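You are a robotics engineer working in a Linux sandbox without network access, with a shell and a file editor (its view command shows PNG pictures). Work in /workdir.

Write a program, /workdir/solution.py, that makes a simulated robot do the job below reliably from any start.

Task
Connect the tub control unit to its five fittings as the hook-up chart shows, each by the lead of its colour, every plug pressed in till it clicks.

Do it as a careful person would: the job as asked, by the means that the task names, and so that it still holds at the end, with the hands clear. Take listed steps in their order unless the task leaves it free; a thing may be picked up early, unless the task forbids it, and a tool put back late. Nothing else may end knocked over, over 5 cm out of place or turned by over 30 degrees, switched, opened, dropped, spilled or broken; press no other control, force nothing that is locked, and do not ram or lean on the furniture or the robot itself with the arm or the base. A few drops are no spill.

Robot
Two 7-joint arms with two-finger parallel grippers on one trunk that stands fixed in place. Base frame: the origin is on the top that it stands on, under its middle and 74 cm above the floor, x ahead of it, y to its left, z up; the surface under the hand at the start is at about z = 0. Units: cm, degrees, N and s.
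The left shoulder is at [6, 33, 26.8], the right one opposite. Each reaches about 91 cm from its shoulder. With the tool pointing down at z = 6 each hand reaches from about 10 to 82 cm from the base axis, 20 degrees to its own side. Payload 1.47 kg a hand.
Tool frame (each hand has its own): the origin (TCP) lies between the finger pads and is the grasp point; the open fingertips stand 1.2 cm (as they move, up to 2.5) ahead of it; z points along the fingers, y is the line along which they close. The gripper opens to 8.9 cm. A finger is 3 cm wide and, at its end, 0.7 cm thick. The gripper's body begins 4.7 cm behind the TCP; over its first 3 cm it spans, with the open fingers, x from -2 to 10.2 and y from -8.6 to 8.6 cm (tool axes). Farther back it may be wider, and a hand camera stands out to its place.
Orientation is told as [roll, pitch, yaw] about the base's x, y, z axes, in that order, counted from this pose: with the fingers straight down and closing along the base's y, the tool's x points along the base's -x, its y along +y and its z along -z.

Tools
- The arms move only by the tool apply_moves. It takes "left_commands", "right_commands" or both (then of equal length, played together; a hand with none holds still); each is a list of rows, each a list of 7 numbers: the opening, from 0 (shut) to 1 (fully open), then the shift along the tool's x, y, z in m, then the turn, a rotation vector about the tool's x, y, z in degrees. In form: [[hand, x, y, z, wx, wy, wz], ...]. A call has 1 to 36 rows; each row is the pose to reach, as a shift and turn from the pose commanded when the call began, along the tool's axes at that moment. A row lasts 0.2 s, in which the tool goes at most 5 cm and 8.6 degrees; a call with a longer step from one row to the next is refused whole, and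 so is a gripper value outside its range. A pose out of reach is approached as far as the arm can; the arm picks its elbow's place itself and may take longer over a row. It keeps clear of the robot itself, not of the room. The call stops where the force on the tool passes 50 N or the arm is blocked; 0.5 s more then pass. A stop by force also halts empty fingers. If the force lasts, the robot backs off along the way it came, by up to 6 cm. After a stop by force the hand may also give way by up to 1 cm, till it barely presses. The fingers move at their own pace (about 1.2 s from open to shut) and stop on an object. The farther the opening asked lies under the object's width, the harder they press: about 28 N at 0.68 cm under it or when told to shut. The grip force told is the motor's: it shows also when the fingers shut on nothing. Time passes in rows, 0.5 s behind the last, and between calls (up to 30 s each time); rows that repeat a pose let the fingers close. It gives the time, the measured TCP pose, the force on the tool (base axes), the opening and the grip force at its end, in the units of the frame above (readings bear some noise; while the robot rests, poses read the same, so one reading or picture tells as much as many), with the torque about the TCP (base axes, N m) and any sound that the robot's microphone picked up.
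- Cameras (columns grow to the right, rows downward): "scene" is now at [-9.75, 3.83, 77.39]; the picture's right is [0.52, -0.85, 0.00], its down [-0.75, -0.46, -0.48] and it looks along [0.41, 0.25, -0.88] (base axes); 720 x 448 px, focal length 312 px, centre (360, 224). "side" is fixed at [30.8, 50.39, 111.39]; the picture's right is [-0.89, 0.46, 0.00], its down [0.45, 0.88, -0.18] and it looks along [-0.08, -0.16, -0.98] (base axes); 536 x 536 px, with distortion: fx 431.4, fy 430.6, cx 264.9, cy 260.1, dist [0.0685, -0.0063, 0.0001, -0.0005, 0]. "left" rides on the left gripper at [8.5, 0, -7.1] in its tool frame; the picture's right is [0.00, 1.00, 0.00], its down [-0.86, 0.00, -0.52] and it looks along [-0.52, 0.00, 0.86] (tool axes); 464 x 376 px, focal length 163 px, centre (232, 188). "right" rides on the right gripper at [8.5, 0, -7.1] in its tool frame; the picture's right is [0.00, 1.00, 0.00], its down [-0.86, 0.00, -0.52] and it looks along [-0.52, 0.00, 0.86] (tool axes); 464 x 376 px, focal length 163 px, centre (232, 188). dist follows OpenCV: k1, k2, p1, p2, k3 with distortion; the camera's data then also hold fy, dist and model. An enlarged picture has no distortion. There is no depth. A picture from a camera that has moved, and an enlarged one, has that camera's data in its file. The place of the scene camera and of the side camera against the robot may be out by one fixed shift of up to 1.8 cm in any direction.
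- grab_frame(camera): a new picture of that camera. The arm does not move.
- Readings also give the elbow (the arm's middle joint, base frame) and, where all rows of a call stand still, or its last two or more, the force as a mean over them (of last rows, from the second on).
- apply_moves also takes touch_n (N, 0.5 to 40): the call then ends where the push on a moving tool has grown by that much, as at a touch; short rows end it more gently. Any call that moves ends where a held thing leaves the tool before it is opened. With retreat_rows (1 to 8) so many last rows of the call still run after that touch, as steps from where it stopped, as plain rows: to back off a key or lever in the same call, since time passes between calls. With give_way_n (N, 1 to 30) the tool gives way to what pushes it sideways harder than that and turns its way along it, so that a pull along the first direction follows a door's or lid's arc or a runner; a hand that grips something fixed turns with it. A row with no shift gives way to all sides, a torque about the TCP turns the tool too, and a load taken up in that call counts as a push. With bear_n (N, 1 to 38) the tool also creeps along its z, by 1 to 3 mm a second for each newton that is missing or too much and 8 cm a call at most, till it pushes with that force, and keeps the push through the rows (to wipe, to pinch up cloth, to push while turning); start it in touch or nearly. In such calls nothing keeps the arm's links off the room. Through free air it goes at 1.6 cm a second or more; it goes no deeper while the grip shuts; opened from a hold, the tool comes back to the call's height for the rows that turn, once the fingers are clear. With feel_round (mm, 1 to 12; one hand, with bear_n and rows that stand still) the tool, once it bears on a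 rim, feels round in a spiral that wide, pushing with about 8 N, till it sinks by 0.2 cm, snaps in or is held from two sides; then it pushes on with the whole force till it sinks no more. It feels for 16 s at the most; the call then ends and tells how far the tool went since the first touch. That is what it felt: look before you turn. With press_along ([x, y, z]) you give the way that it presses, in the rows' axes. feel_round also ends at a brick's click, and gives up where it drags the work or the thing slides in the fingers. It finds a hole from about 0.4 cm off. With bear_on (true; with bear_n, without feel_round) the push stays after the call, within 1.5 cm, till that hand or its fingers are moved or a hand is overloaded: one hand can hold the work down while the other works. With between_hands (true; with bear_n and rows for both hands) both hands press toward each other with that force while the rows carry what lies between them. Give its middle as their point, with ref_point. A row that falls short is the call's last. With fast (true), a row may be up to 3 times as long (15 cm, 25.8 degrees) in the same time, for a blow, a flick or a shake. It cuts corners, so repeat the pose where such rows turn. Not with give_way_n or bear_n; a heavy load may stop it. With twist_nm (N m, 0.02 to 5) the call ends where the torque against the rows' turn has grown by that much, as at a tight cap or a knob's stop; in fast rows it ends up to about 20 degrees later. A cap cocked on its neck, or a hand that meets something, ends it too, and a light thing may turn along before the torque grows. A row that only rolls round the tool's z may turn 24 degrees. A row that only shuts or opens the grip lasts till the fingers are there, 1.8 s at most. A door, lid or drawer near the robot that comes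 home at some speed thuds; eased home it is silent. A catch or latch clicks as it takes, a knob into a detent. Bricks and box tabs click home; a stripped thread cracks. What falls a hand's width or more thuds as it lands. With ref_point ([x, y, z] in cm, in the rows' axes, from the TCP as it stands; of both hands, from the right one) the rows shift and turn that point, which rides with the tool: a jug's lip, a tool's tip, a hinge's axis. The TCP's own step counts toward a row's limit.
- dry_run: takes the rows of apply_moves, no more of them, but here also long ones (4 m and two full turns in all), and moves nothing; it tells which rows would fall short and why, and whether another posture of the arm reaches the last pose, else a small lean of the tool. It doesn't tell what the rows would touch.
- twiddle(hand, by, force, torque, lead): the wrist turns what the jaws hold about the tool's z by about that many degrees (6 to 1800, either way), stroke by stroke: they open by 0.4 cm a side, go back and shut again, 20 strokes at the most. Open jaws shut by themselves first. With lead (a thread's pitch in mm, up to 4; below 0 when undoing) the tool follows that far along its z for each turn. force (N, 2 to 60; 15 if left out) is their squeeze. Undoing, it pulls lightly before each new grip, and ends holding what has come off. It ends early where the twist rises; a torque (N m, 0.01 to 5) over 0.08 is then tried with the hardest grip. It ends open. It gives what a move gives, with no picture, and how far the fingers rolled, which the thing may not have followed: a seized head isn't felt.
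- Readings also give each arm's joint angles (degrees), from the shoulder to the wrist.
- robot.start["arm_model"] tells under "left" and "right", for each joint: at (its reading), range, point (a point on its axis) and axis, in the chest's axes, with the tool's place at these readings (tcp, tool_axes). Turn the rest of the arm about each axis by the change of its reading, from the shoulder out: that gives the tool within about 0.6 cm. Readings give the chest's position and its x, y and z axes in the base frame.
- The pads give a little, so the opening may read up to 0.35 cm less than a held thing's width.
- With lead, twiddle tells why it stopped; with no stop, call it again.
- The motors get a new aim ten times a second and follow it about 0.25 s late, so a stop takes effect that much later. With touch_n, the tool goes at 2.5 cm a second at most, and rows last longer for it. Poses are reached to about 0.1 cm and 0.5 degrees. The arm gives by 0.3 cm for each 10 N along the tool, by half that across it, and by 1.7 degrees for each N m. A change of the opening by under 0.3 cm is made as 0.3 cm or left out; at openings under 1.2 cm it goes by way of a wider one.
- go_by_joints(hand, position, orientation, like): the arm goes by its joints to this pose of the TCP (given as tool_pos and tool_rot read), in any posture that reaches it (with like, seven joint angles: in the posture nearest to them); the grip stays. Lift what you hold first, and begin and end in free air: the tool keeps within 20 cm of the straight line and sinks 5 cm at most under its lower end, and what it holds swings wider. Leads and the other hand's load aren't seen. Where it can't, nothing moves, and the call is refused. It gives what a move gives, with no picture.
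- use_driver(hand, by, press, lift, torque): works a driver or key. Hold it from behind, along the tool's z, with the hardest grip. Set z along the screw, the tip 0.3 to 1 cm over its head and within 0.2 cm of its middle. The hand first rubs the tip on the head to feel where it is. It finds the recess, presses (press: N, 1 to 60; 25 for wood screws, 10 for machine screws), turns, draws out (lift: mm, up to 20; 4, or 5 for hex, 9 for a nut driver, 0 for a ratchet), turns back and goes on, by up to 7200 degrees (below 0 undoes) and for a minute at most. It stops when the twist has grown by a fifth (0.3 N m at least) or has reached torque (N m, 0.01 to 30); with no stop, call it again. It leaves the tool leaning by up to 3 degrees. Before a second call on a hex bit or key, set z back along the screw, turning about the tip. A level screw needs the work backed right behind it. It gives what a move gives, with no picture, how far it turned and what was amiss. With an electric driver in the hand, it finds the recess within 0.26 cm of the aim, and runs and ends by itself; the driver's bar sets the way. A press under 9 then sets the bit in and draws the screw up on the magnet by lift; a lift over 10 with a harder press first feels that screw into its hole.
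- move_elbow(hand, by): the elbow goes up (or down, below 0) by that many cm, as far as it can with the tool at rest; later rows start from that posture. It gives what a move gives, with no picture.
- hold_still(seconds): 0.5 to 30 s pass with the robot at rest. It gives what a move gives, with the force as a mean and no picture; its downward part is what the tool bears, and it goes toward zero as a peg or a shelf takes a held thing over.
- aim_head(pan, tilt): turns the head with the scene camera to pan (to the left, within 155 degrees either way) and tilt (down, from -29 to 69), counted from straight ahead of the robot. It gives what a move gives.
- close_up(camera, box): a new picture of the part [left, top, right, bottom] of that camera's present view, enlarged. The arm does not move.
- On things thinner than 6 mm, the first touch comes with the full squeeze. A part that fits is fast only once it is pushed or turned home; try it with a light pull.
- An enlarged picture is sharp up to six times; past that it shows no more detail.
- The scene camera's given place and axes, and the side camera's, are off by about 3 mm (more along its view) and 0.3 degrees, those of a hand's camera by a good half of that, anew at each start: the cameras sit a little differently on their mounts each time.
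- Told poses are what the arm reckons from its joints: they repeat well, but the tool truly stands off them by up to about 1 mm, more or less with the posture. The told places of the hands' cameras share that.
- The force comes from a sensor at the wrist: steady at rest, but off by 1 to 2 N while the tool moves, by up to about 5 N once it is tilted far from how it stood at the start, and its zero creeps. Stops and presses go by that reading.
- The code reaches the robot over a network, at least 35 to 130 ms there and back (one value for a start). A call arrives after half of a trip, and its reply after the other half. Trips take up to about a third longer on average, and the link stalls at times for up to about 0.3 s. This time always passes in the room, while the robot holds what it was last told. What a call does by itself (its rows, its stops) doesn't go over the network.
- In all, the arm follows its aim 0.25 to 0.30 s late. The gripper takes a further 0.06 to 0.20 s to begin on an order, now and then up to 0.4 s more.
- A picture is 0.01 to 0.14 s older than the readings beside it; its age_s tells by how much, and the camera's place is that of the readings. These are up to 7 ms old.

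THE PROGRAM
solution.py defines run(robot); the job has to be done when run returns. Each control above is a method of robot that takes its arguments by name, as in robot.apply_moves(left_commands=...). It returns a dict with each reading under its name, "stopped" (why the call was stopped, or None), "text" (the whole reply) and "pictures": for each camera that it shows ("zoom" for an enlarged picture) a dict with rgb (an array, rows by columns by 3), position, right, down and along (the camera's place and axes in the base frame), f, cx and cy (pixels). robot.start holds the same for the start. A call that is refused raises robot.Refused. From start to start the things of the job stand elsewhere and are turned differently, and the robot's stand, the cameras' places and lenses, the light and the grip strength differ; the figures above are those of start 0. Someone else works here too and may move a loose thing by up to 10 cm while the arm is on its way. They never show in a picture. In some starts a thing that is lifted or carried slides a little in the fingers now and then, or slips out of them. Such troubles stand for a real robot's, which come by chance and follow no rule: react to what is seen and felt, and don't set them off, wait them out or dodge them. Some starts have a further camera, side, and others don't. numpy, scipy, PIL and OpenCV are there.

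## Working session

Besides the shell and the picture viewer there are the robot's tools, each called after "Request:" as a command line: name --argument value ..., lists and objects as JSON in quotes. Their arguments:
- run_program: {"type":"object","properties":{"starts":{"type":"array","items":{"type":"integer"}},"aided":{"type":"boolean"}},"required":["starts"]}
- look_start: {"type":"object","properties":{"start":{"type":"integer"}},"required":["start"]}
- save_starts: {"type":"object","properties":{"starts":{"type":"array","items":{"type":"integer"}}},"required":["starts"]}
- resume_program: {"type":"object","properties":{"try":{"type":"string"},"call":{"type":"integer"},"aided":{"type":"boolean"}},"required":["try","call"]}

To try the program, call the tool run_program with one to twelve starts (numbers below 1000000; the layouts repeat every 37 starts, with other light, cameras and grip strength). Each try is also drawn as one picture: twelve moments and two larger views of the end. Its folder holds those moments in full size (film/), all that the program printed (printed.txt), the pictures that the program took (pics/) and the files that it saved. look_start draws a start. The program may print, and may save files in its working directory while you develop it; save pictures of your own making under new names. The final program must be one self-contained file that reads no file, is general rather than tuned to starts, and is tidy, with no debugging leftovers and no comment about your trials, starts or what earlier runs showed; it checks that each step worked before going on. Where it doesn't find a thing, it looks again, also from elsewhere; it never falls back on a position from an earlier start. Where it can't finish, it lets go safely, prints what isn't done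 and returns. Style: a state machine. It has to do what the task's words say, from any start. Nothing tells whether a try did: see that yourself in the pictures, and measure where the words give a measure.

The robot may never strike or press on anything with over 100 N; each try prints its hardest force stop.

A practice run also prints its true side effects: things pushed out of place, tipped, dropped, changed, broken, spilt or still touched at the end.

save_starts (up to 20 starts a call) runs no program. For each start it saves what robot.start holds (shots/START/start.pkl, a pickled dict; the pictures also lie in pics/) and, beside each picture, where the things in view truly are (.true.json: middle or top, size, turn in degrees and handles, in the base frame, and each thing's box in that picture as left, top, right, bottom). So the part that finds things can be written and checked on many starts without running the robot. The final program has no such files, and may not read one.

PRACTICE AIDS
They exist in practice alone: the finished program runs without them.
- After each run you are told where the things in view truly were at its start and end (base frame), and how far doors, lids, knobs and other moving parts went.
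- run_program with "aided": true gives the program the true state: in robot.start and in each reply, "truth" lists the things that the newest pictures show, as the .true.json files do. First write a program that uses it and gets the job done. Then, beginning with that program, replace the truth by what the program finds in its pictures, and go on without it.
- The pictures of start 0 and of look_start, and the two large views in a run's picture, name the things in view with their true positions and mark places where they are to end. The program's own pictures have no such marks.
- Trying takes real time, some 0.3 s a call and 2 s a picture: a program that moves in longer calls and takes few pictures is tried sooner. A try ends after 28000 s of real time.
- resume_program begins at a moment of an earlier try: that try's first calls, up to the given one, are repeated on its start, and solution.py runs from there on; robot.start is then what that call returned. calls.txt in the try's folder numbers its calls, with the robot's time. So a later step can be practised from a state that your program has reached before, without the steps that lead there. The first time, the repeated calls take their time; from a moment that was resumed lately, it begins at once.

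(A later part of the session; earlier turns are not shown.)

```bash
cd /workdir; ls; ls dev runs; cat solution.py; cat dev/core.py
```

```text
dev
old
pics
runs
shots
solution.py
start0
dev:
__pycache__
ba0.py
boards.py
body.py
cal.py
col.py
core.py
dbg.py
exp.py
harness.py
ik.py
job.py
lay.py
layouts.pkl
lg.sh
lib.py
m.png
m1.png
m2.png
mont.py
mp.py
plugs.py
rect.py
room.py
scan.py
sim2.py
simseq.py
t0.pkl
t1.py
vd.py

runs:
003_start0
004_start0
005_start0
006_start0
007_start0
008_start0
009_start0
010_start0
011_start0
012_start0
013_start0
014_start0
015_start0
016_start0
017_start0
018_start0
019_start0
020_start0
021_start0
022_start0
023_start0
024_start0
024_start1
024_start2
024_start3
025_start0
026_start0
026_start1
026_start2
026_start4
026_start5
026_start6
027_start0
027_start1
027_start4
027_start6
import sys
sys.path.insert(0,'/workdir/dev')
from harness import *
def patch(J,P,D):
    def read_chart():
        b=J.body
        b.move('left',viewpoint([35,33,55],[60,30,23],[1,0,0])); D['chart']=b.look('left')
        true_chart(J); return 'choose'
    J.read_chart=read_chart
    f=J.plug_fitting
    def plug_fitting():
        r=f(); D['pics'].append(('board '+J.colour,J.body.look_at('right',around(J.board.at([0,5,2]),1)*[1,0,1]+np.array([[-9,10,0],[9,50,0]]*4),0))); return r
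    J.plug_fitting=plug_fitting
def run(robot): go(robot,None,patch)
import cv2
import numpy as np
from numpy.lib.stride_tricks import sliding_window_view
from scipy.optimize import least_squares
from scipy.spatial.transform import Rotation

# ---------------------------------------------------------------- the parts (cm, degrees)

SLOPE = 25.0            # of the board
PORT_HEIGHT = 5.4       # of the row of ports over the table
# Sockets on the board's face: to the right of port 3, and up the slope from it.
SOCKETS = {1: (-8.8, 0), 2: (-4.4, 0), 3: (0, 0), 4: (4.4, 0), 5: (8.8, 0),
           'DRAIN': (-16.7, 10.8), 'KEYPAD': (-7.8, 10.8), 'LIGHT': (1.2, 10.8),
           'LEVEL': (9.0, 10.8), 'HEAT': (16.7, 10.8)}
PIN = {'blue': 1.3, 'red': 1.0, 'yellow': 1.0, 'green': 3.0, 'orange': 3.0}
BODY, BOOT, RADIUS = 3.0, 1.2, 0.75
FLAT = 'blue'           # its plugs are oblong and go in with their wide way up the slope

UP = np.array([0.0, 0.0, 1.0])
TOOL_DOWN = np.diag([-1.0, 1.0, -1.0])
LENS = np.array([8.5, 0.0, -7.1])
FULL_OPENING = 8.88
SWING_FILTER = np.convolve(np.ones(5), np.ones(5)) / 25
HANDS = ('left', 'right')
OTHER = {'left': 'right', 'right': 'left'}
SHOULDER = {'left': np.array([6.0, 33.0, 26.8]), 'right': np.array([6.0, -33.0, 26.8])}


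# ---------------------------------------------------------------- geometry

def unit(v):
    v = np.asarray(v, float)
    return v / np.linalg.norm(v)


def across(v, axis):
    return unit(v - (np.asarray(v, float) @ axis) * axis)


def turn(axis, degrees):
    return Rotation.from_rotvec(unit(axis) * degrees, degrees=True).as_matrix()


def heading(degrees):
    return np.array([np.cos(np.radians(degrees)), np.sin(np.radians(degrees)), 0.0])


def bearing(v):
    return np.degrees(np.arctan2(v[1], v[0]))


def angle(a, b):
    return np.degrees(np.arccos(np.clip(unit(a) @ unit(b), -1, 1)))


def wrap(degrees, period=360.0):
    return (degrees + period / 2) % period - period / 2


def frame(z, x):
    z = unit(z)
    x = across(x, z)
    return np.stack([x, np.cross(z, x), z], 1)


class Pose:
    """A place p and axes R (as columns)."""

    def __init__(self, p, R):
        self.p, self.R = np.array(p, float), np.array(R, float)

    def __mul__(self, other):
        return Pose(self.at(other.p), self.R @ other.R)

    def at(self, local):
        return self.p + np.asarray(local, float) @ self.R.T

    def local(self, point):
        return (np.asarray(point, float) - self.p) @ self.R

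    def inverse(self):
        return Pose(-self.R.T @ self.p, self.R.T)

    def shifted(self, by):
        return Pose(self.p + by, self.R)

    def nudged(self, change):
        return self * Pose(change[:3], Rotation.from_rotvec(change[3:], degrees=True).as_matrix())

    x = property(lambda self: self.R[:, 0])
    y = property(lambda self: self.R[:, 1])
    z = property(lambda self: self.R[:, 2])


def apart(a, b):
    """A distance between poses in cm, with four degrees counting as one."""
    return np.linalg.norm(a.p - b.p) + np.degrees(Rotation.from_matrix(a.R.T @ b.R).magnitude()) / 4


def upright(place, camera_bearing, lean=0.0):
    """Tool pose with the camera on the given side and the fingers down, leaning toward that side."""
    side = heading(camera_bearing)
    return Pose(place, turn(np.cross(side, UP), lean) @ frame(-UP, side))


def figures_of(pose):
    """A tool pose as six figures: its place, the least turn from straight down, the camera's bearing."""
    axis = np.cross(-UP, pose.z)
    tilt = axis / max(np.linalg.norm(axis), 1e-9) * angle(-UP, pose.z)
    return np.array([*pose.p, *tilt[:2], bearing(Rotation.from_rotvec(-tilt, degrees=True).apply(pose.x))])


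def pose_of(figures):
    tilt = Rotation.from_rotvec([*figures[3:5], 0], degrees=True).as_matrix()
    return Pose(figures[:3], tilt @ upright(figures[:3], figures[5]).R)


def figures_toward(hand, start, goal):
    """The goal's figures, such that the camera doesn't turn past the shoulder, where the wrist ends."""
    end = figures_of(goal)
    out_start, out_end = (bearing(figures[:3] - SHOULDER[hand]) for figures in (start, end))
    roll = wrap(end[5] - start[5])
    if abs(roll) > 25:
        roll = wrap(end[5] - out_end) - wrap(start[5] - out_start) + wrap(out_end - out_start)
    end[5] = start[5] + roll
    return end


def viewpoint(lens, target, camera_side):
    """Tool pose that shows the target in the free part of the hand camera's picture."""
    R = frame(np.asarray(target, float) - lens, camera_side)
    return Pose(np.asarray(lens, float) - R @ LENS, R)


def board_pose(x, y, z, yaw):
    """Origin in port 3; x along the row of ports, y up the slope, z out of the face."""
    normal = UP * np.cos(np.radians(SLOPE)) - heading(yaw) * np.sin(np.radians(SLOPE))
    return Pose([x, y, z], frame(normal, heading(yaw - 90)))


def socket_points(board):
    return board.at([[*place, 0.0] for place in SOCKETS.values()])


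class Picture:
    def __init__(self, data, mount=None):
        self.rgb = data['rgb']
        self.f, self.centre = data['f'], np.array([data['cx'], data['cy']]) - 0.5
        self.told = Pose(data['position'], frame(data['along'], data['right']))
        self.pose = self.told if mount is None else self.told.nudged(mount)
        self.size = np.array(self.rgb.shape[1::-1])

    def project(self, points):
        q = self.pose.local(points)
        return self.centre + self.f * q[..., :2] / np.maximum(q[..., 2:], 0.1)

    def depth(self, point):
        return self.pose.local(point)[..., 2]

    def ray(self, pixel):
        return unit(self.pose.R @ np.append((np.asarray(pixel) - self.centre) / self.f, 1.0))

    def shows(self, points, margin=0):
        uv = self.project(points)
        return ((uv >= margin) & (uv <= self.size - 1 - margin)).all(-1)

    def sample(self, image, points):
        """Values of an image of this picture's size at a grid of points in space."""
        uv = self.project(points).astype(np.float32)
        return cv2.remap(image, uv[..., 0], uv[..., 1], cv2.INTER_LINEAR)

    def gray(self):
        return cv2.cvtColor(self.rgb, cv2.COLOR_RGB2GRAY).astype(np.float32)


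def grid(pose, half_width, half_height, step):
    """Points of a patch of a pose's x-y plane, laid out as a picture."""
    a = np.arange(-round(half_width / step), round(half_width / step) + 1) * step
    b = np.arange(-round(half_height / step), round(half_height / step) + 1) * step
    return pose.p + a[None, :, None] * pose.x + b[:, None, None] * pose.y


# ---------------------------------------------------------------- seeing the board

def search_board(picture):
    """The board's pose from the pattern of its ten sockets, or None."""
    gray = cv2.GaussianBlur(picture.gray(), (0, 0), 0.8)
    radius = 1.0 * picture.f / (picture.pose.p[2] - 7.0)
    ring = [cv2.warpAffine(gray, np.float32([[1, 0, dx], [0, 1, dy]]), gray.shape[::-1])
            for dx, dy, _ in radius * np.array([heading(a) for a in range(0, 360, 30)])]
    darkest = np.min(ring, 0)
    spots = cv2.dilate(np.clip((darkest - gray) / (darkest + 20), 0, 0.25), np.ones((3, 3), np.uint8))
    floor = grid(Pose([22, 30, 0], np.eye(3)), 14, 18, 0.2)
    best = (0.0, None)
    for yaw in np.arange(-35, 35.1, 1.0):
        score = sum(picture.sample(spots, floor + point)
                    for point in socket_points(board_pose(0, 0, PORT_HEIGHT, yaw)))
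        if score.max() > best[0]:
            x, y, _ = floor[score >= score.max()].mean(0)
            best = (score.max(), (x, y, PORT_HEIGHT, yaw))
    return best[1] if best[0] > 1.4 else None


def hole_pixel(picture, socket):
    """Pixel of the middle of the dark hole near a socket's expected pose, or None."""
    step = 0.04
    points = grid(socket, 1.8, 1.8, step)
    if not picture.shows(points[[0, 0, -1, -1], [0, -1, 0, -1]]).all():
        return None
    patch = cv2.GaussianBlur(picture.sample(picture.gray(), points), (0, 0), 1.0)
    middle = len(patch) // 2
    rows, columns = np.indices(patch.shape)
    rough = cv2.GaussianBlur(patch, (0, 0), 5.0) - cv2.GaussianBlur(patch, (0, 0), 16.0)
    rough[np.hypot(rows - middle, columns - middle) > 0.75 / step] = np.inf
    seed = np.unravel_index(rough.argmin(), rough.shape)
    off = np.hypot(rows - seed[0], columns - seed[1]) * step
    dark, light = np.median(patch[off < 0.15]), np.percentile(patch[(off > 0.6) & (off < 1.0)], 65)
    labels = cv2.connectedComponents((patch < (dark + light) / 2).astype(np.uint8))[1]
    hole = labels == labels[seed]
    if light - dark < 25 or not labels[seed] or not 0.2 < hole.sum() * step ** 2 < 1.8:
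        return None
    centre = points[hole].mean(0)
    if np.linalg.norm(points[hole] - centre, axis=1).max() > 1.05:
        return None
    return picture.project(centre)


def fit_board(guess, sightings):
    """Fits the board's pose and both hand cameras' mounting errors to the holes seen.

    A sighting is (hand, picture, index of the socket, pixel). Gives the board's figures,
    the mounts and the miss of each sighting in cm.
    """
    def misses(state):
        points = socket_points(board_pose(*state[:4]))
        mounts = dict(zip(HANDS, state[4:].reshape(2, 6)))
        out = []
        for hand, picture, index, pixel in sightings:
            q = picture.told.nudged(mounts[hand]).local(points[index])
            out.append(q[:2] - (pixel - picture.centre) / picture.f * q[2])
        return np.array(out)

    def residuals(state):
        miss = misses(state).ravel() / 0.04
        return np.concatenate([miss / (1 + (miss / 3) ** 2) ** 0.25, state[4:] / 0.25,
                               [(state[2] - PORT_HEIGHT) / 0.5]])

    state = least_squares(residuals, np.append(guess, np.zeros(12))).x
    return state[:4], dict(zip(HANDS, state[4:].reshape(2, 6))), np.linalg.norm(misses(state), axis=1)
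```

```bash
cd /workdir; cat dev/job.py
```

```text
import time
from body import *
from room import *

# ---------------------------------------------------------------- the job

# Each hand watches its side of the table from its post, and keeps out of the other's way at its park.
POST = {'left': upright([32, 62, 36], 90), 'right': upright([32, 2, 36], 90)}
PARK = {'left': upright([0, 76, 36], 90), 'right': upright([38, -35, 36], -20)}
LOOKOUTS = [('left', POST['left']), ('right', POST['right']),
            ('left', upright([50, 52, 36], 90)), ('right', upright([50, 12, 36], 90)),
            ('right', upright([30, 24, 38], 90)), ('right', upright([38, -22, 36], 90)),
            ('left', upright([12, 66, 36], 90))]

# Where a lead's free plug is let hang for the other hand to take, and the side that each hand comes from.
STATIONS = [np.array([x, y, 16.5]) for x, y in ((38, -14), (36, -16), (35, -19), (34, -22))]
TAKES_FROM = {'left': 55, 'right': -45}
VIEWS_FROM = {'left': (95, 42), 'right': (-17, -73)}

# The side toward which the gripper leans at each socket, from the row's direction toward up the slope.
LEANS_TO = {1: 90, 2: 65, 3: 80, 4: 100, 5: 60, 'KEYPAD': 0, 'DRAIN': 30, 'LEVEL': 45, 'LIGHT': 50, 'HEAT': 35}
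SETBACKS_A_LEAD = 3


def working_hold(lean=40):
    """A plug's pose in the tool frame for plugging in: it leans toward the camera and stands out past the fingers."""
    axis = np.array([np.sin(np.radians(lean)), 0, np.cos(np.radians(lean))])
    point = np.array([0, 0, 0.9])
    front = point + (([1.5, 0, 2.5] - point) @ axis + 0.5) * axis
    return Pose(front, frame(axis, np.cross([0, 1, 0], axis)))


WORKING_HOLD = working_hold()
QUARTER_TURN = Pose([0, 0, 0], turn(UP, 90))


def tool_for(front, axis, side, hold=WORKING_HOLD):
    """Tool pose that holds a plug there, with the gripper toward the given side of it."""
    return Pose(front, frame(axis, side)) * hold.inverse()


def level_tool(place, side):
    return tool_for(np.array(place, float), -UP, heading(side))


class Hold:
    """How a plug sits in a hand: its pose in the tool frame, with y across the fingers."""

    def __init__(self, pose, narrow, wanted=None):
        self.pose, self.narrow, self.wanted = pose, narrow, wanted

    def plug(self, tool):
        return tool * self.pose * QUARTER_TURN if self.narrow else tool * self.pose

    @property
    def working(self):
        """Whether the plug can be pressed in like this: gripped deep enough, with fingers and camera clear."""
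        if self.wanted is None:
            return False
        aside, _, ahead = self.wanted.local(self.pose.p)
        return abs(aside) < 1.0 and -0.3 < ahead < 0.7 and angle(self.wanted.z, self.pose.z) < 8


def in_fingers(tool, plug):
    """A plug's pose in the tool frame, midway between the fingers."""
    inside = tool.inverse() * plug
    return Pose(inside.p * [1, 0, 1], frame(inside.z * [1, 0, 1], np.cross([0, 1, 0], inside.z)))


class Job:
    """A state machine: each state is a method that does one step and names the next state."""

    def __init__(self, robot):
        self.body = Body(robot)
        self.board = self.chart = self.station = None
        self.todo, self.undone = [], []
        self.held, self.seated = {}, {}
        self.setbacks = self.twist = 0

    def run(self, state='survey'):
        while state != 'done':
            try:
                state = getattr(self, state)()
            except (Setback, self.body.robot.Refused) as trouble:
                print(f'Setback in "{state}": {trouble}')
                self.setbacks += 1
                state = 'recover'

    colour = property(lambda self: self.todo[0][0])
    port = property(lambda self: self.todo[0][1])
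    fitting = property(lambda self: self.todo[0][2])

    # ------------------------------------------------------------ states

    def survey(self):
        """Finds the board, and with its sockets the mounting errors of both hand cameras."""
        body, sightings = self.body, []
        body.move_both({'left': [POST['left']], 'right': [upright([30, 18, 35], 180)]})
        guess = search_board(body.look('right'))
        if guess is None:
            raise Setback('the board was not found')
        middle = board_pose(*guess).at([0, 5.4, 0])
        views = {'right': (([0, 0, 0], None), ([2, -19, 32], [0, 1, 0]), ([0, -29, 20], [0, 1, 1])),
                 'left': (([4, 18, 32], [0, 1, 0]), ([12, 8, 30], [1, 0, 0]), ([8, -12, 30], [1, -1, 0]))}
        for hand in ('right', 'left'):
            for offset, side in views[hand]:
                if side:
                    body.move(hand, viewpoint(middle + offset, middle, side), settle=3)
                board = board_pose(*guess)
                points = socket_points(board)
                for group in ([0, 1, 2, 5, 6], [3, 4, 7, 8, 9]):
                    picture = body.look_at(hand, points[group], 12)
                    pixels = [(index, hole_pixel(picture, Pose(points[index], board.R))) for index in group]
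                    sightings += [(hand, picture, index, pixel) for index, pixel in pixels if pixel is not None]
                if len(sightings) >= 4:
                    guess, mounts, misses = fit_board(guess, sightings)
            if hand == 'right':
                body.move(hand, upright([32, -20, 36], 90))
        if len(sightings) < 24 or np.median(misses) > 0.06:
            raise Setback('the sockets were not seen well enough')
        self.board, body.mount = board_pose(*guess), mounts
        return 'read_chart'

    def read_chart(self):
        raise NotImplementedError

    def choose(self):
        """Names the next step from what the hands hold and what is plugged in."""
        self.held = {hand: hold for hand, hold in self.held.items() if self.body.holds_plug(hand)}
        if not self.todo:
            return 'finish'
        if self.fitting in self.seated:
            self.todo.pop(0)
            self.setbacks = 0
            return 'choose'
        if self.port in self.seated:
            return 'plug_fitting' if 'right' in self.held and self.held['right'].working else 'unplug'
        if len(self.held) < 2:
            return 'take' if self.held else 'pick'
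        return 'plug_port' if all(hold.working for hold in self.held.values()) else 'let_hang'

    def pick(self):
        """Lifts the lead by one of its plugs, gripped from above."""
        body = self.body
        for hand in HANDS:
            self.go_to(hand, POST[hand])
        hand, plug, grip = self.find_grip()
        body.grip[hand] = 3.5 / FULL_OPENING
        pictures = []
        aside = min((grip.y, -grip.y), key=lambda way: abs(grip.p[0] + 8 * way[0] - 30))
        for place in ([*(grip.p + 8 * aside)[:2], 25], [*grip.p[:2], max(grip.p[2] + 10, 15)]):
            body.move(hand, *([] if pictures else [Pose([*place[:2], 34], grip.R)]), Pose(place, grip.R), settle=3)
            pictures.append(body.look_at(hand, around(middle_of(plug), 3.0), 0))
        plug, quality = fit_plug(self.colour, pictures, plug, [0.6, 0.6, 0.6, 12, 12, 8])
        if quality < 0.7:
            raise Setback('the plug is not where it was')
        if middle_of(plug)[2] < RADIUS + 0.15:
            plug = plug_pose(middle_of(plug) * [1, 1, 0] + RADIUS * UP, plug.z * [1, 1, 0], plug.y * [1, 1, abs(plug.y[2]) > 0.7])
        grip = min((option for _, option in self.grips(hand, plug)), key=lambda option: apart(option, grip), default=None)
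        if grip is None:
            raise Setback('there is no room round the plug')
        body.move(hand, grip.shifted(3 * UP), step=3.0)
        if not body.attempt(hand, grip, step=1.0, touch_n=6) and apart(body.pose(hand), grip) > 0.7:
            raise Setback('the fingers met something on the way down')
        body.set_opening(hand, 0)
        if not body.holds_plug(hand):
            raise Setback('the fingers did not close on the plug')
        self.held[hand] = Hold(in_fingers(body.pose(hand), plug), self.is_narrow(hand))
        body.move(hand, Pose([*grip.p[:2], 45], grip.R), step=2.5, smooth=True)
        return 'choose'

    def take(self):
        """Lets the free plug hang at the station and takes it with the other hand, ready for plugging in."""
        body, (holder,) = self.body, self.held
        taker = OTHER[holder]
        self.hang(holder)
        plug = self.see_hanging(taker)
        side = heading(TAKES_FROM[taker])
        if self.colour == FLAT:
            side = max((plug.x, -plug.x, plug.y, -plug.y), key=lambda face: face @ side)
        side = across(side, plug.z)
        wanted = working_hold(44 if taker == 'right' and self.fitting == 'KEYPAD' else 40)
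        grip = tool_for(plug.p, plug.z, side, wanted)
        body.grip[taker] = 5 / FULL_OPENING
        body.move(taker, grip.shifted(4 * side - 6 * grip.z), grip.shifted(4 * side))
        body.move(taker, grip, step=1.5, settle=3)
        body.set_opening(taker, 0)
        if not body.holds_plug(taker):
            self.twist = wrap(self.twist + 25, 100)
            raise Setback('the fingers did not close on the plug')
        hold = Hold(wanted, self.is_narrow(taker), wanted)
        if taker == 'right' and hold.narrow:
            self.twist = wrap(self.twist + 70, 180)
            raise Setback('the plug was taken by its narrow way')
        if self.has_slid(taker, hold):
            raise Setback('the plug does not sit right in the fingers')
        self.held[taker], self.twist = hold, 0
        return 'choose'

    def let_hang(self):
        """The hand with the unfit hold lets its plug down and lets go, to take it anew."""
        body = self.body
        giver = next(hand for hand, hold in self.held.items() if not hold.working)
        holder = OTHER[giver]
        if body.pose('left').p[1] > 15:
            body.move_both(self.line_up(self.socket(self.port).p[1]), step=3.0)
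            body.move_both(self.line_up(7), step=3.0)
        aside = heading(100 if giver == 'left' else -100)
        lowered = Pose(self.station + 14 * aside + 8 * UP, body.pose(giver).R)
        between = Pose(self.station + 17 * aside + 18 * UP, lowered.R)
        body.move_both({giver: [between, lowered], holder: [body.pose(holder).shifted(-3 * aside), self.hanger(holder)]},
                       step=2.5, swing=6.0)
        body.set_opening(giver, 5)
        del self.held[giver]
        body.move(giver, lowered.shifted(8 * aside + 5 * UP))
        body.raise_elbow(giver)
        body.rest(10)
        return 'choose'

    def plug_port(self):
        """Both hands carry the lead to the board, and the left one plugs it into its port."""
        body = self.body
        if body.pose('left').p[1] < 15:
            for y in (7, self.socket(self.port).p[1]):
                body.move_both(self.line_up(y), step=3.0)
                for hand in HANDS:
                    body.raise_elbow(hand)
        body.move_both({'left': [self.above('left', self.port)], 'right': [self.beside(self.port)]}, step=3.0)
        if self.has_slid('right', self.held['right']) and not self.held['right'].working:
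            raise Setback('the plug has slid in the right hand')
        self.plug_in('left', self.port)
        body.move('left', upright([30, 58, 38], 60))
        self.go_to('left', PARK['left'])
        return 'choose'

    def plug_fitting(self):
        self.body.move('right', self.above('right', self.fitting), step=3.0)
        self.plug_in('right', self.fitting)
        self.body.move('right', upright([36, 8, 37], -10))
        return 'choose'

    def unplug(self):
        """Takes the port's plug out again, as the lead's other end can only be taken well when it hangs."""
        body, socket = self.body, self.socket(self.port)
        hold = self.seated_hold
        if 'right' not in self.held:
            body.move('right', PARK['right'])
        else:
            body.move('right', self.beside(self.port), step=3.0)
        grip = self.left_at
        side = across(-grip.z, socket.z)
        body.grip['left'] = 2.8 / FULL_OPENING
        body.move('left', upright([30, 62, 38], 60), grip.shifted(7 * socket.z + 6 * side + [5, 6, 14]))
        body.raise_elbow('left')
        body.move('left', grip.shifted(7 * socket.z + 6 * side), grip.shifted(1.5 * socket.z + 2 * side), step=3.0)
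        body.move('left', grip, step=1.0, touch_n=12)
        body.set_opening('left', 0)
        if not body.holds_plug('left'):
            raise Setback('the fingers did not close on the plug')
        body.move('left', grip.shifted((PIN[self.colour] + 2) * socket.z), step=0.4)
        if not body.holds_plug('left'):
            raise Setback('the plug stayed in its socket')
        del self.seated[self.port]
        self.held['left'] = hold
        self.has_slid('left', hold)
        body.move('left', grip.shifted(10 * socket.z), step=3.0)
        return 'choose'

    def recover(self):
        """Brings the empty hands up into free air, and gives a lead up that has gone wrong too often."""
        body = self.body
        self.held = {hand: hold for hand, hold in self.held.items() if body.holds_plug(hand)}
        if self.setbacks > SETBACKS_A_LEAD:
            return 'done'
        for hand in HANDS:
            tool = body.pose(hand)
            if hand not in self.held and tool.p[2] < 30:
                if body.grip[hand] == 0:
                    body.set_opening(hand, 3.5)
                back = tool.shifted(6 * (UP if tool.p[2] < 8 else unit(UP * 0.3 - tool.z)))
                body.attempt(hand, back, Pose([*back.p[:2], max(back.p[2], 32)], back.R), step=3.0)
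        return 'choose' if self.board else 'survey'

    def finish(self):
        for hand in HANDS:
            self.go_to(hand, POST[hand])
        return 'done'

    # ------------------------------------------------------------ picking up

    def go_to(self, hand, pose):
        """Takes an empty hand to an upright pose high up, with its elbow over its line from the shoulder."""
        body, out = self.body, bearing(pose.p - SHOULDER[hand])
        if apart(body.pose(hand), pose) > 1:
            sign = 1 if hand == 'right' else -1
            body.assume(hand, pose, [sign * out, -15, 0, 110, 0, 85, -sign * wrap(bearing(pose.x) - out)])
        if body.grip[hand] < 1:
            body.set_opening(hand, FULL_OPENING)

    def free_station(self):
        """The first station round which the left hand has room beside the chart."""
        points = gripper_points(FULL_OPENING)

        def room(station):
            tools = [level_tool(station + [2, 2, -4], side) for side in VIEWS_FROM['left']]
            return min(distance_to([chart_solid(self.chart)], tool.shifted(-back * tool.z).at(points)).min()
                       for tool in tools for back in (0, 7, 14))
        return next((station for station in STATIONS if room(station) > 2), STATIONS[-1])

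    def solids(self):
        return board_solids(self.board) + [chart_solid(self.chart)]

    def lying_plugs(self, picture):
        """The plugs of the present lead that a picture shows on the table or on the board."""
        mask, found = colour_mask(picture, self.colour), []
        table = Pose([*picture.pose.p[:2], RADIUS], np.eye(3))
        for score, middle, axis in spot_plugs(picture, mask, table, 36, 32, np.arange(0, 360, 12)):
            sight = np.linspace(middle + 0.5 * UP, picture.pose.p, 60)
            if distance_to(self.solids(), sight).min() > -0.5:
                found.append((score, plug_pose(middle, axis, np.cross(UP, axis))))
        return found[:2]

    def grips(self, hand, plug):
        """The ways to grip a lying plug that keep clear of board and chart, each with its merit."""
        points, solids = gripper_points(3.5), self.solids()
        for camera_to_tip in (False, True):
            for lean in (0, 15, 30, 42, -15, -30, -42):
                grip = grip_from_above(plug, self.colour == FLAT, camera_to_tip, lean)
                outside = grip.at(points)
                room = distance_to(solids, outside[outside[:, 2] > middle_of(plug)[2] - 0.3]).min()
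                roll = abs(wrap(figures_of(grip)[5] - bearing(grip.p - SHOULDER[hand])))
                if room > 0 and roll < 160 and outside[:, 2].min() > -0.3:
                    yield min(room, 2.0) - abs(lean) / 50 - max(roll - 100, 0) / 40, grip

    def find_grip(self):
        """Looks for the lead from one lookout after another. Gives the hand, the plug and the grip to use."""
        body = self.body
        for looker, lookout in LOOKOUTS:
            self.go_to(looker, lookout)
            picture, options = body.look(looker), []
            for score, plug in self.lying_plugs(picture):
                hand = 'left' if plug.p[1] > 30 else 'right'
                if hand == looker and score > 0.6:
                    options += [(merit + score - self.clutter(picture, plug), hand, plug, grip)
                                for merit, grip in self.grips(hand, plug)]
            for _, hand, plug, grip in sorted(options, key=lambda option: -option[0])[:8]:
                if body.can_reach(hand, Pose([*grip.p[:2], 34], grip.R), grip):
                    return hand, plug, grip
            self.go_to(looker, POST[looker])
        raise Setback(f'no {self.colour} plug was found within reach')

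    def clutter(self, picture, plug):
        """How much of other leads lies where the fingers would go."""
        points = grid(Pose(middle_of(plug), frame(UP, plug.z)), 1.8, 2.6, 0.1)
        others = sum(colour_mask(picture, colour) for colour in SHADES if colour != self.colour)
        return picture.sample(others.astype(np.float32), points).sum() * 0.1 ** 2 * 2

    def is_narrow(self, hand):
        return self.colour == FLAT and self.body.opening(hand) < 1.6

    # ------------------------------------------------------------ changing holds

    def hanger(self, hand):
        """The pose from which a hand's lead hangs with its free plug at the station, turned well for the other hand."""
        hold = self.held[hand]
        faces_back = hold.narrow if self.colour == FLAT else hold.pose.z[0] > 0
        tool = upright([0, 0, 0], self.twist + (-35 if hand == 'right' else 45 if faces_back else -50), 18)
        cord = -tool.R @ hold.pose.z
        return tool.shifted(self.station - 6.8 * unit(cord * [1, 1, 0]) + (31.5 - 4 * cord[2]) * UP)

    def hang(self, holder):
        body, goal = self.body, self.hanger(holder)
        taker, start = OTHER[holder], body.pose(holder)
        if apart(start, goal) < 2:
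            return
        if taker == 'right':
            self.go_to(taker, PARK[taker])
        way = [upright([34, 55, 54], 30, 15)] * int(start.p[1] > 45) + [upright([35, 15, 54], -30, 15)] * int(start.p[1] > 22)
        body.move(holder, *way, goal, step=3.0, swing=6.0, smooth=True)
        if taker == 'left':
            body.move(taker, upright([36, 22, 38], 60))

    def spot_hanging(self, taker, middle):
        """Where a hand's camera shows the hanging plug, about as far away as the place given: its middle and axis."""
        picture = self.body.look(taker)
        mask, out = colour_mask(picture, self.colour), unit((picture.pose.p - middle) * [1, 1, 0])
        planes = [Pose(middle + near * out, frame(out, np.cross(UP, out))) for near in (-4, 0, 4)]
        spots = [spot for plane in planes for spot in spot_plugs(picture, mask, plane, 11, 10, np.arange(-130, -49, 10))]
        if not spots:
            raise Setback('the hanging plug was not seen')
        return max(spots, key=lambda spot: spot[0])[1:]

    def still_view(self, taker, middle):
        """An enlarged picture of the hanging plug once it has stopped swinging, with its middle and axis."""
        for _ in range(6):
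            seen, axis = self.spot_hanging(taker, middle)
            places = []
            for _ in range(3):
                picture = self.body.look_at(taker, [seen + 4 * UP, seen - 4 * UP])
                points = grid(Pose(seen, picture.pose.R), 2.2, 2.6, 0.03)
                weights = picture.sample(colour_mask(picture, self.colour).astype(np.float32), points)
                places.append(np.tensordot(weights, points - seen, 2) / (weights.sum() + 1))
                time.sleep(0.15)
            if np.linalg.norm(np.ptp(places, axis=0)) < 0.08:
                return picture, seen, axis
            self.body.rest(5)
        raise Setback('the hanging plug did not come to rest')

    def see_hanging(self, taker):
        """The pose of the hanging plug, from two sides."""
        body, holder = self.body, OTHER[taker]
        middle, pictures, rays = self.station, [], []
        body.grip[taker] = 1.0
        for side, back in zip(VIEWS_FROM[taker], (16, 13)):
            tool = level_tool(middle - UP * BODY / 2, side)
            body.move(taker, tool.shifted(-back * tool.z), settle=4)
            picture, middle, axis = self.still_view(taker, middle)
            rays.append((picture.pose.p, unit(middle - picture.pose.p)))
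            pictures.append(picture)
        middle = crossing(*rays)
        wide = bearing(body.pose(holder).y) + 90 * self.held[holder].narrow
        fits = [fit_plug(self.colour, pictures, plug_pose(middle, axis, heading(wide + roll)), [1, 1, 1, 25, 25, 20])
                for roll in ((0, -30, 30) if self.colour == FLAT else (0,))]
        plug, quality = max(fits, key=lambda fit: fit[1] - abs(wrap(bearing(fit[0].y) - wide, 180)) / 1500)
        if quality < 0.8:
            self.twist = wrap(self.twist + 25, 100)
            raise Setback('the hanging plug was not seen well enough')
        return plug

    def has_slid(self, hand, hold):
        """Looks at the plug in a hand with that hand's camera, and corrects the hold if the plug has slid."""
        tool = self.body.pose(hand)
        expected = hold.plug(tool)
        picture = self.body.look_at(hand, expected.at([[0, 0, 2.5], [0, 0, -5.5]]), 10)
        leeway = [0.01, 0.8, 0.8, 8, 0.1, 0.1] if hold.narrow else [0.8, 0.01, 0.8, 0.1, 8, 0.1]
        plug, quality = max((fit_plug(self.colour, [picture], expected.shifted(ahead * expected.z), leeway)
                             for ahead in (0, -1, 1)), key=lambda fit: fit[1])
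        seen = in_fingers(tool, plug)
        aside, _, ahead = hold.pose.local(middle_of(seen)) + UP * BODY / 2
        if quality < 0.6:
            hold.wanted = None
        elif abs(aside) > 0.55 or abs(ahead) > 0.25 or angle(seen.z, hold.pose.z) > 12:
            hold.pose = seen
        else:
            return False
        return True

    # ------------------------------------------------------------ plugging in

    def socket(self, name):
        return Pose(self.board.at([*SOCKETS[name], 0]), self.board.R)

    def over(self, hand, name, height):
        """The tool pose that holds a hand's plug with its front face that high over a socket."""
        socket, lean = self.socket(name), LEANS_TO[name]
        if self.colour == FLAT and self.held[hand].narrow != (lean == 90):
            lean += 90
        return tool_for(socket.at([0, 0, height]), -socket.z, socket.R @ heading(lean), self.held[hand].pose)

    def above(self, hand, name):
        """The tool pose from which a plug comes down to a socket; half upright, it keeps the wrist off the shoulder."""
        hold, socket = self.held[hand].pose, self.socket(name)
        side, up = (self.over(hand, name, 0) * hold).x, unit(socket.z + UP)
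        return tool_for(socket.p + (PIN[self.colour] + 6) * up, -up, side, hold)

    def beside(self, port):
        """Where the right hand waits with its end of the lead while the left one is at a port."""
        x, y, _ = self.socket(port).p
        return level_tool([x + 8, y - 19, 19], -60)

    def line_up(self, y):
        """Ways to where both hands hold the lead between them, high enough to pass over the board."""
        return {'left': [level_tool([34, y - 2, 26], 15)], 'right': [level_tool([36, y - 21, 26], -55)]}

    def plug_in(self, hand, name):
        """Finds the hole, presses the plug in till it clicks, and lets go."""
        body, socket, hold, pin = self.body, self.socket(name), self.held[hand], PIN[self.colour]

        def height():
            return socket.local(hold.plug(body.pose(hand)).p)[2]

        def push():
            return (body.force(hand) - at_rest) @ socket.R

        if self.has_slid(hand, hold) and not hold.working:
            raise Setback('the plug has slid in the fingers')
        body.move(hand, self.over(hand, name, pin + 0.9), step=2.0, settle=3)
        body.move(hand, self.over(hand, name, pin + 0.6), settle=4)
        at_rest, body.sounds = body.force(hand), []
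        body.attempt(hand, self.over(hand, name, 0.4), step=0.25, touch_n=4)
        body.rest(0.5)
        if height() > pin - 0.2:
            body.nudge(hand, np.zeros(3), 10, bear_n=8, feel_round=6, press_along=[float(v) for v in hold.pose.z])
            body.rest(0.5)
        while not body.sounds and height() > -0.6 and push()[2] < (12 if height() > pin - 0.3 else 40):
            body.nudge(hand, socket.R @ [*(0.012 * push()[:2]), -0.2])
        clicked = bool(body.sounds)
        body.nudge(hand, socket.R @ (push() * [0.015, 0.015, 0.025]))
        high = self.above(hand, name)
        if not clicked:
            body.move(hand, body.pose(hand).shifted((pin + 1.5 - height()) * socket.z), step=0.5)
            body.move(hand, high, step=2.0)
            raise Setback('the plug did not click')
        self.seated[name] = self.colour
        if hand == 'left':
            self.left_at, self.seated_hold = body.pose(hand), hold
        body.set_opening(hand, 2.8)
        del self.held[hand]
        tool = body.pose(hand)
        side = across(-tool.z, socket.z)
        body.move(hand, tool.shifted(1.0 * socket.z + 2 * side), tool.shifted(3.5 * socket.z + 5 * side), step=1.5)
        body.move(hand, Pose(tool.p + 3.5 * socket.z + 8 * side + 10 * UP, high.R))
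```

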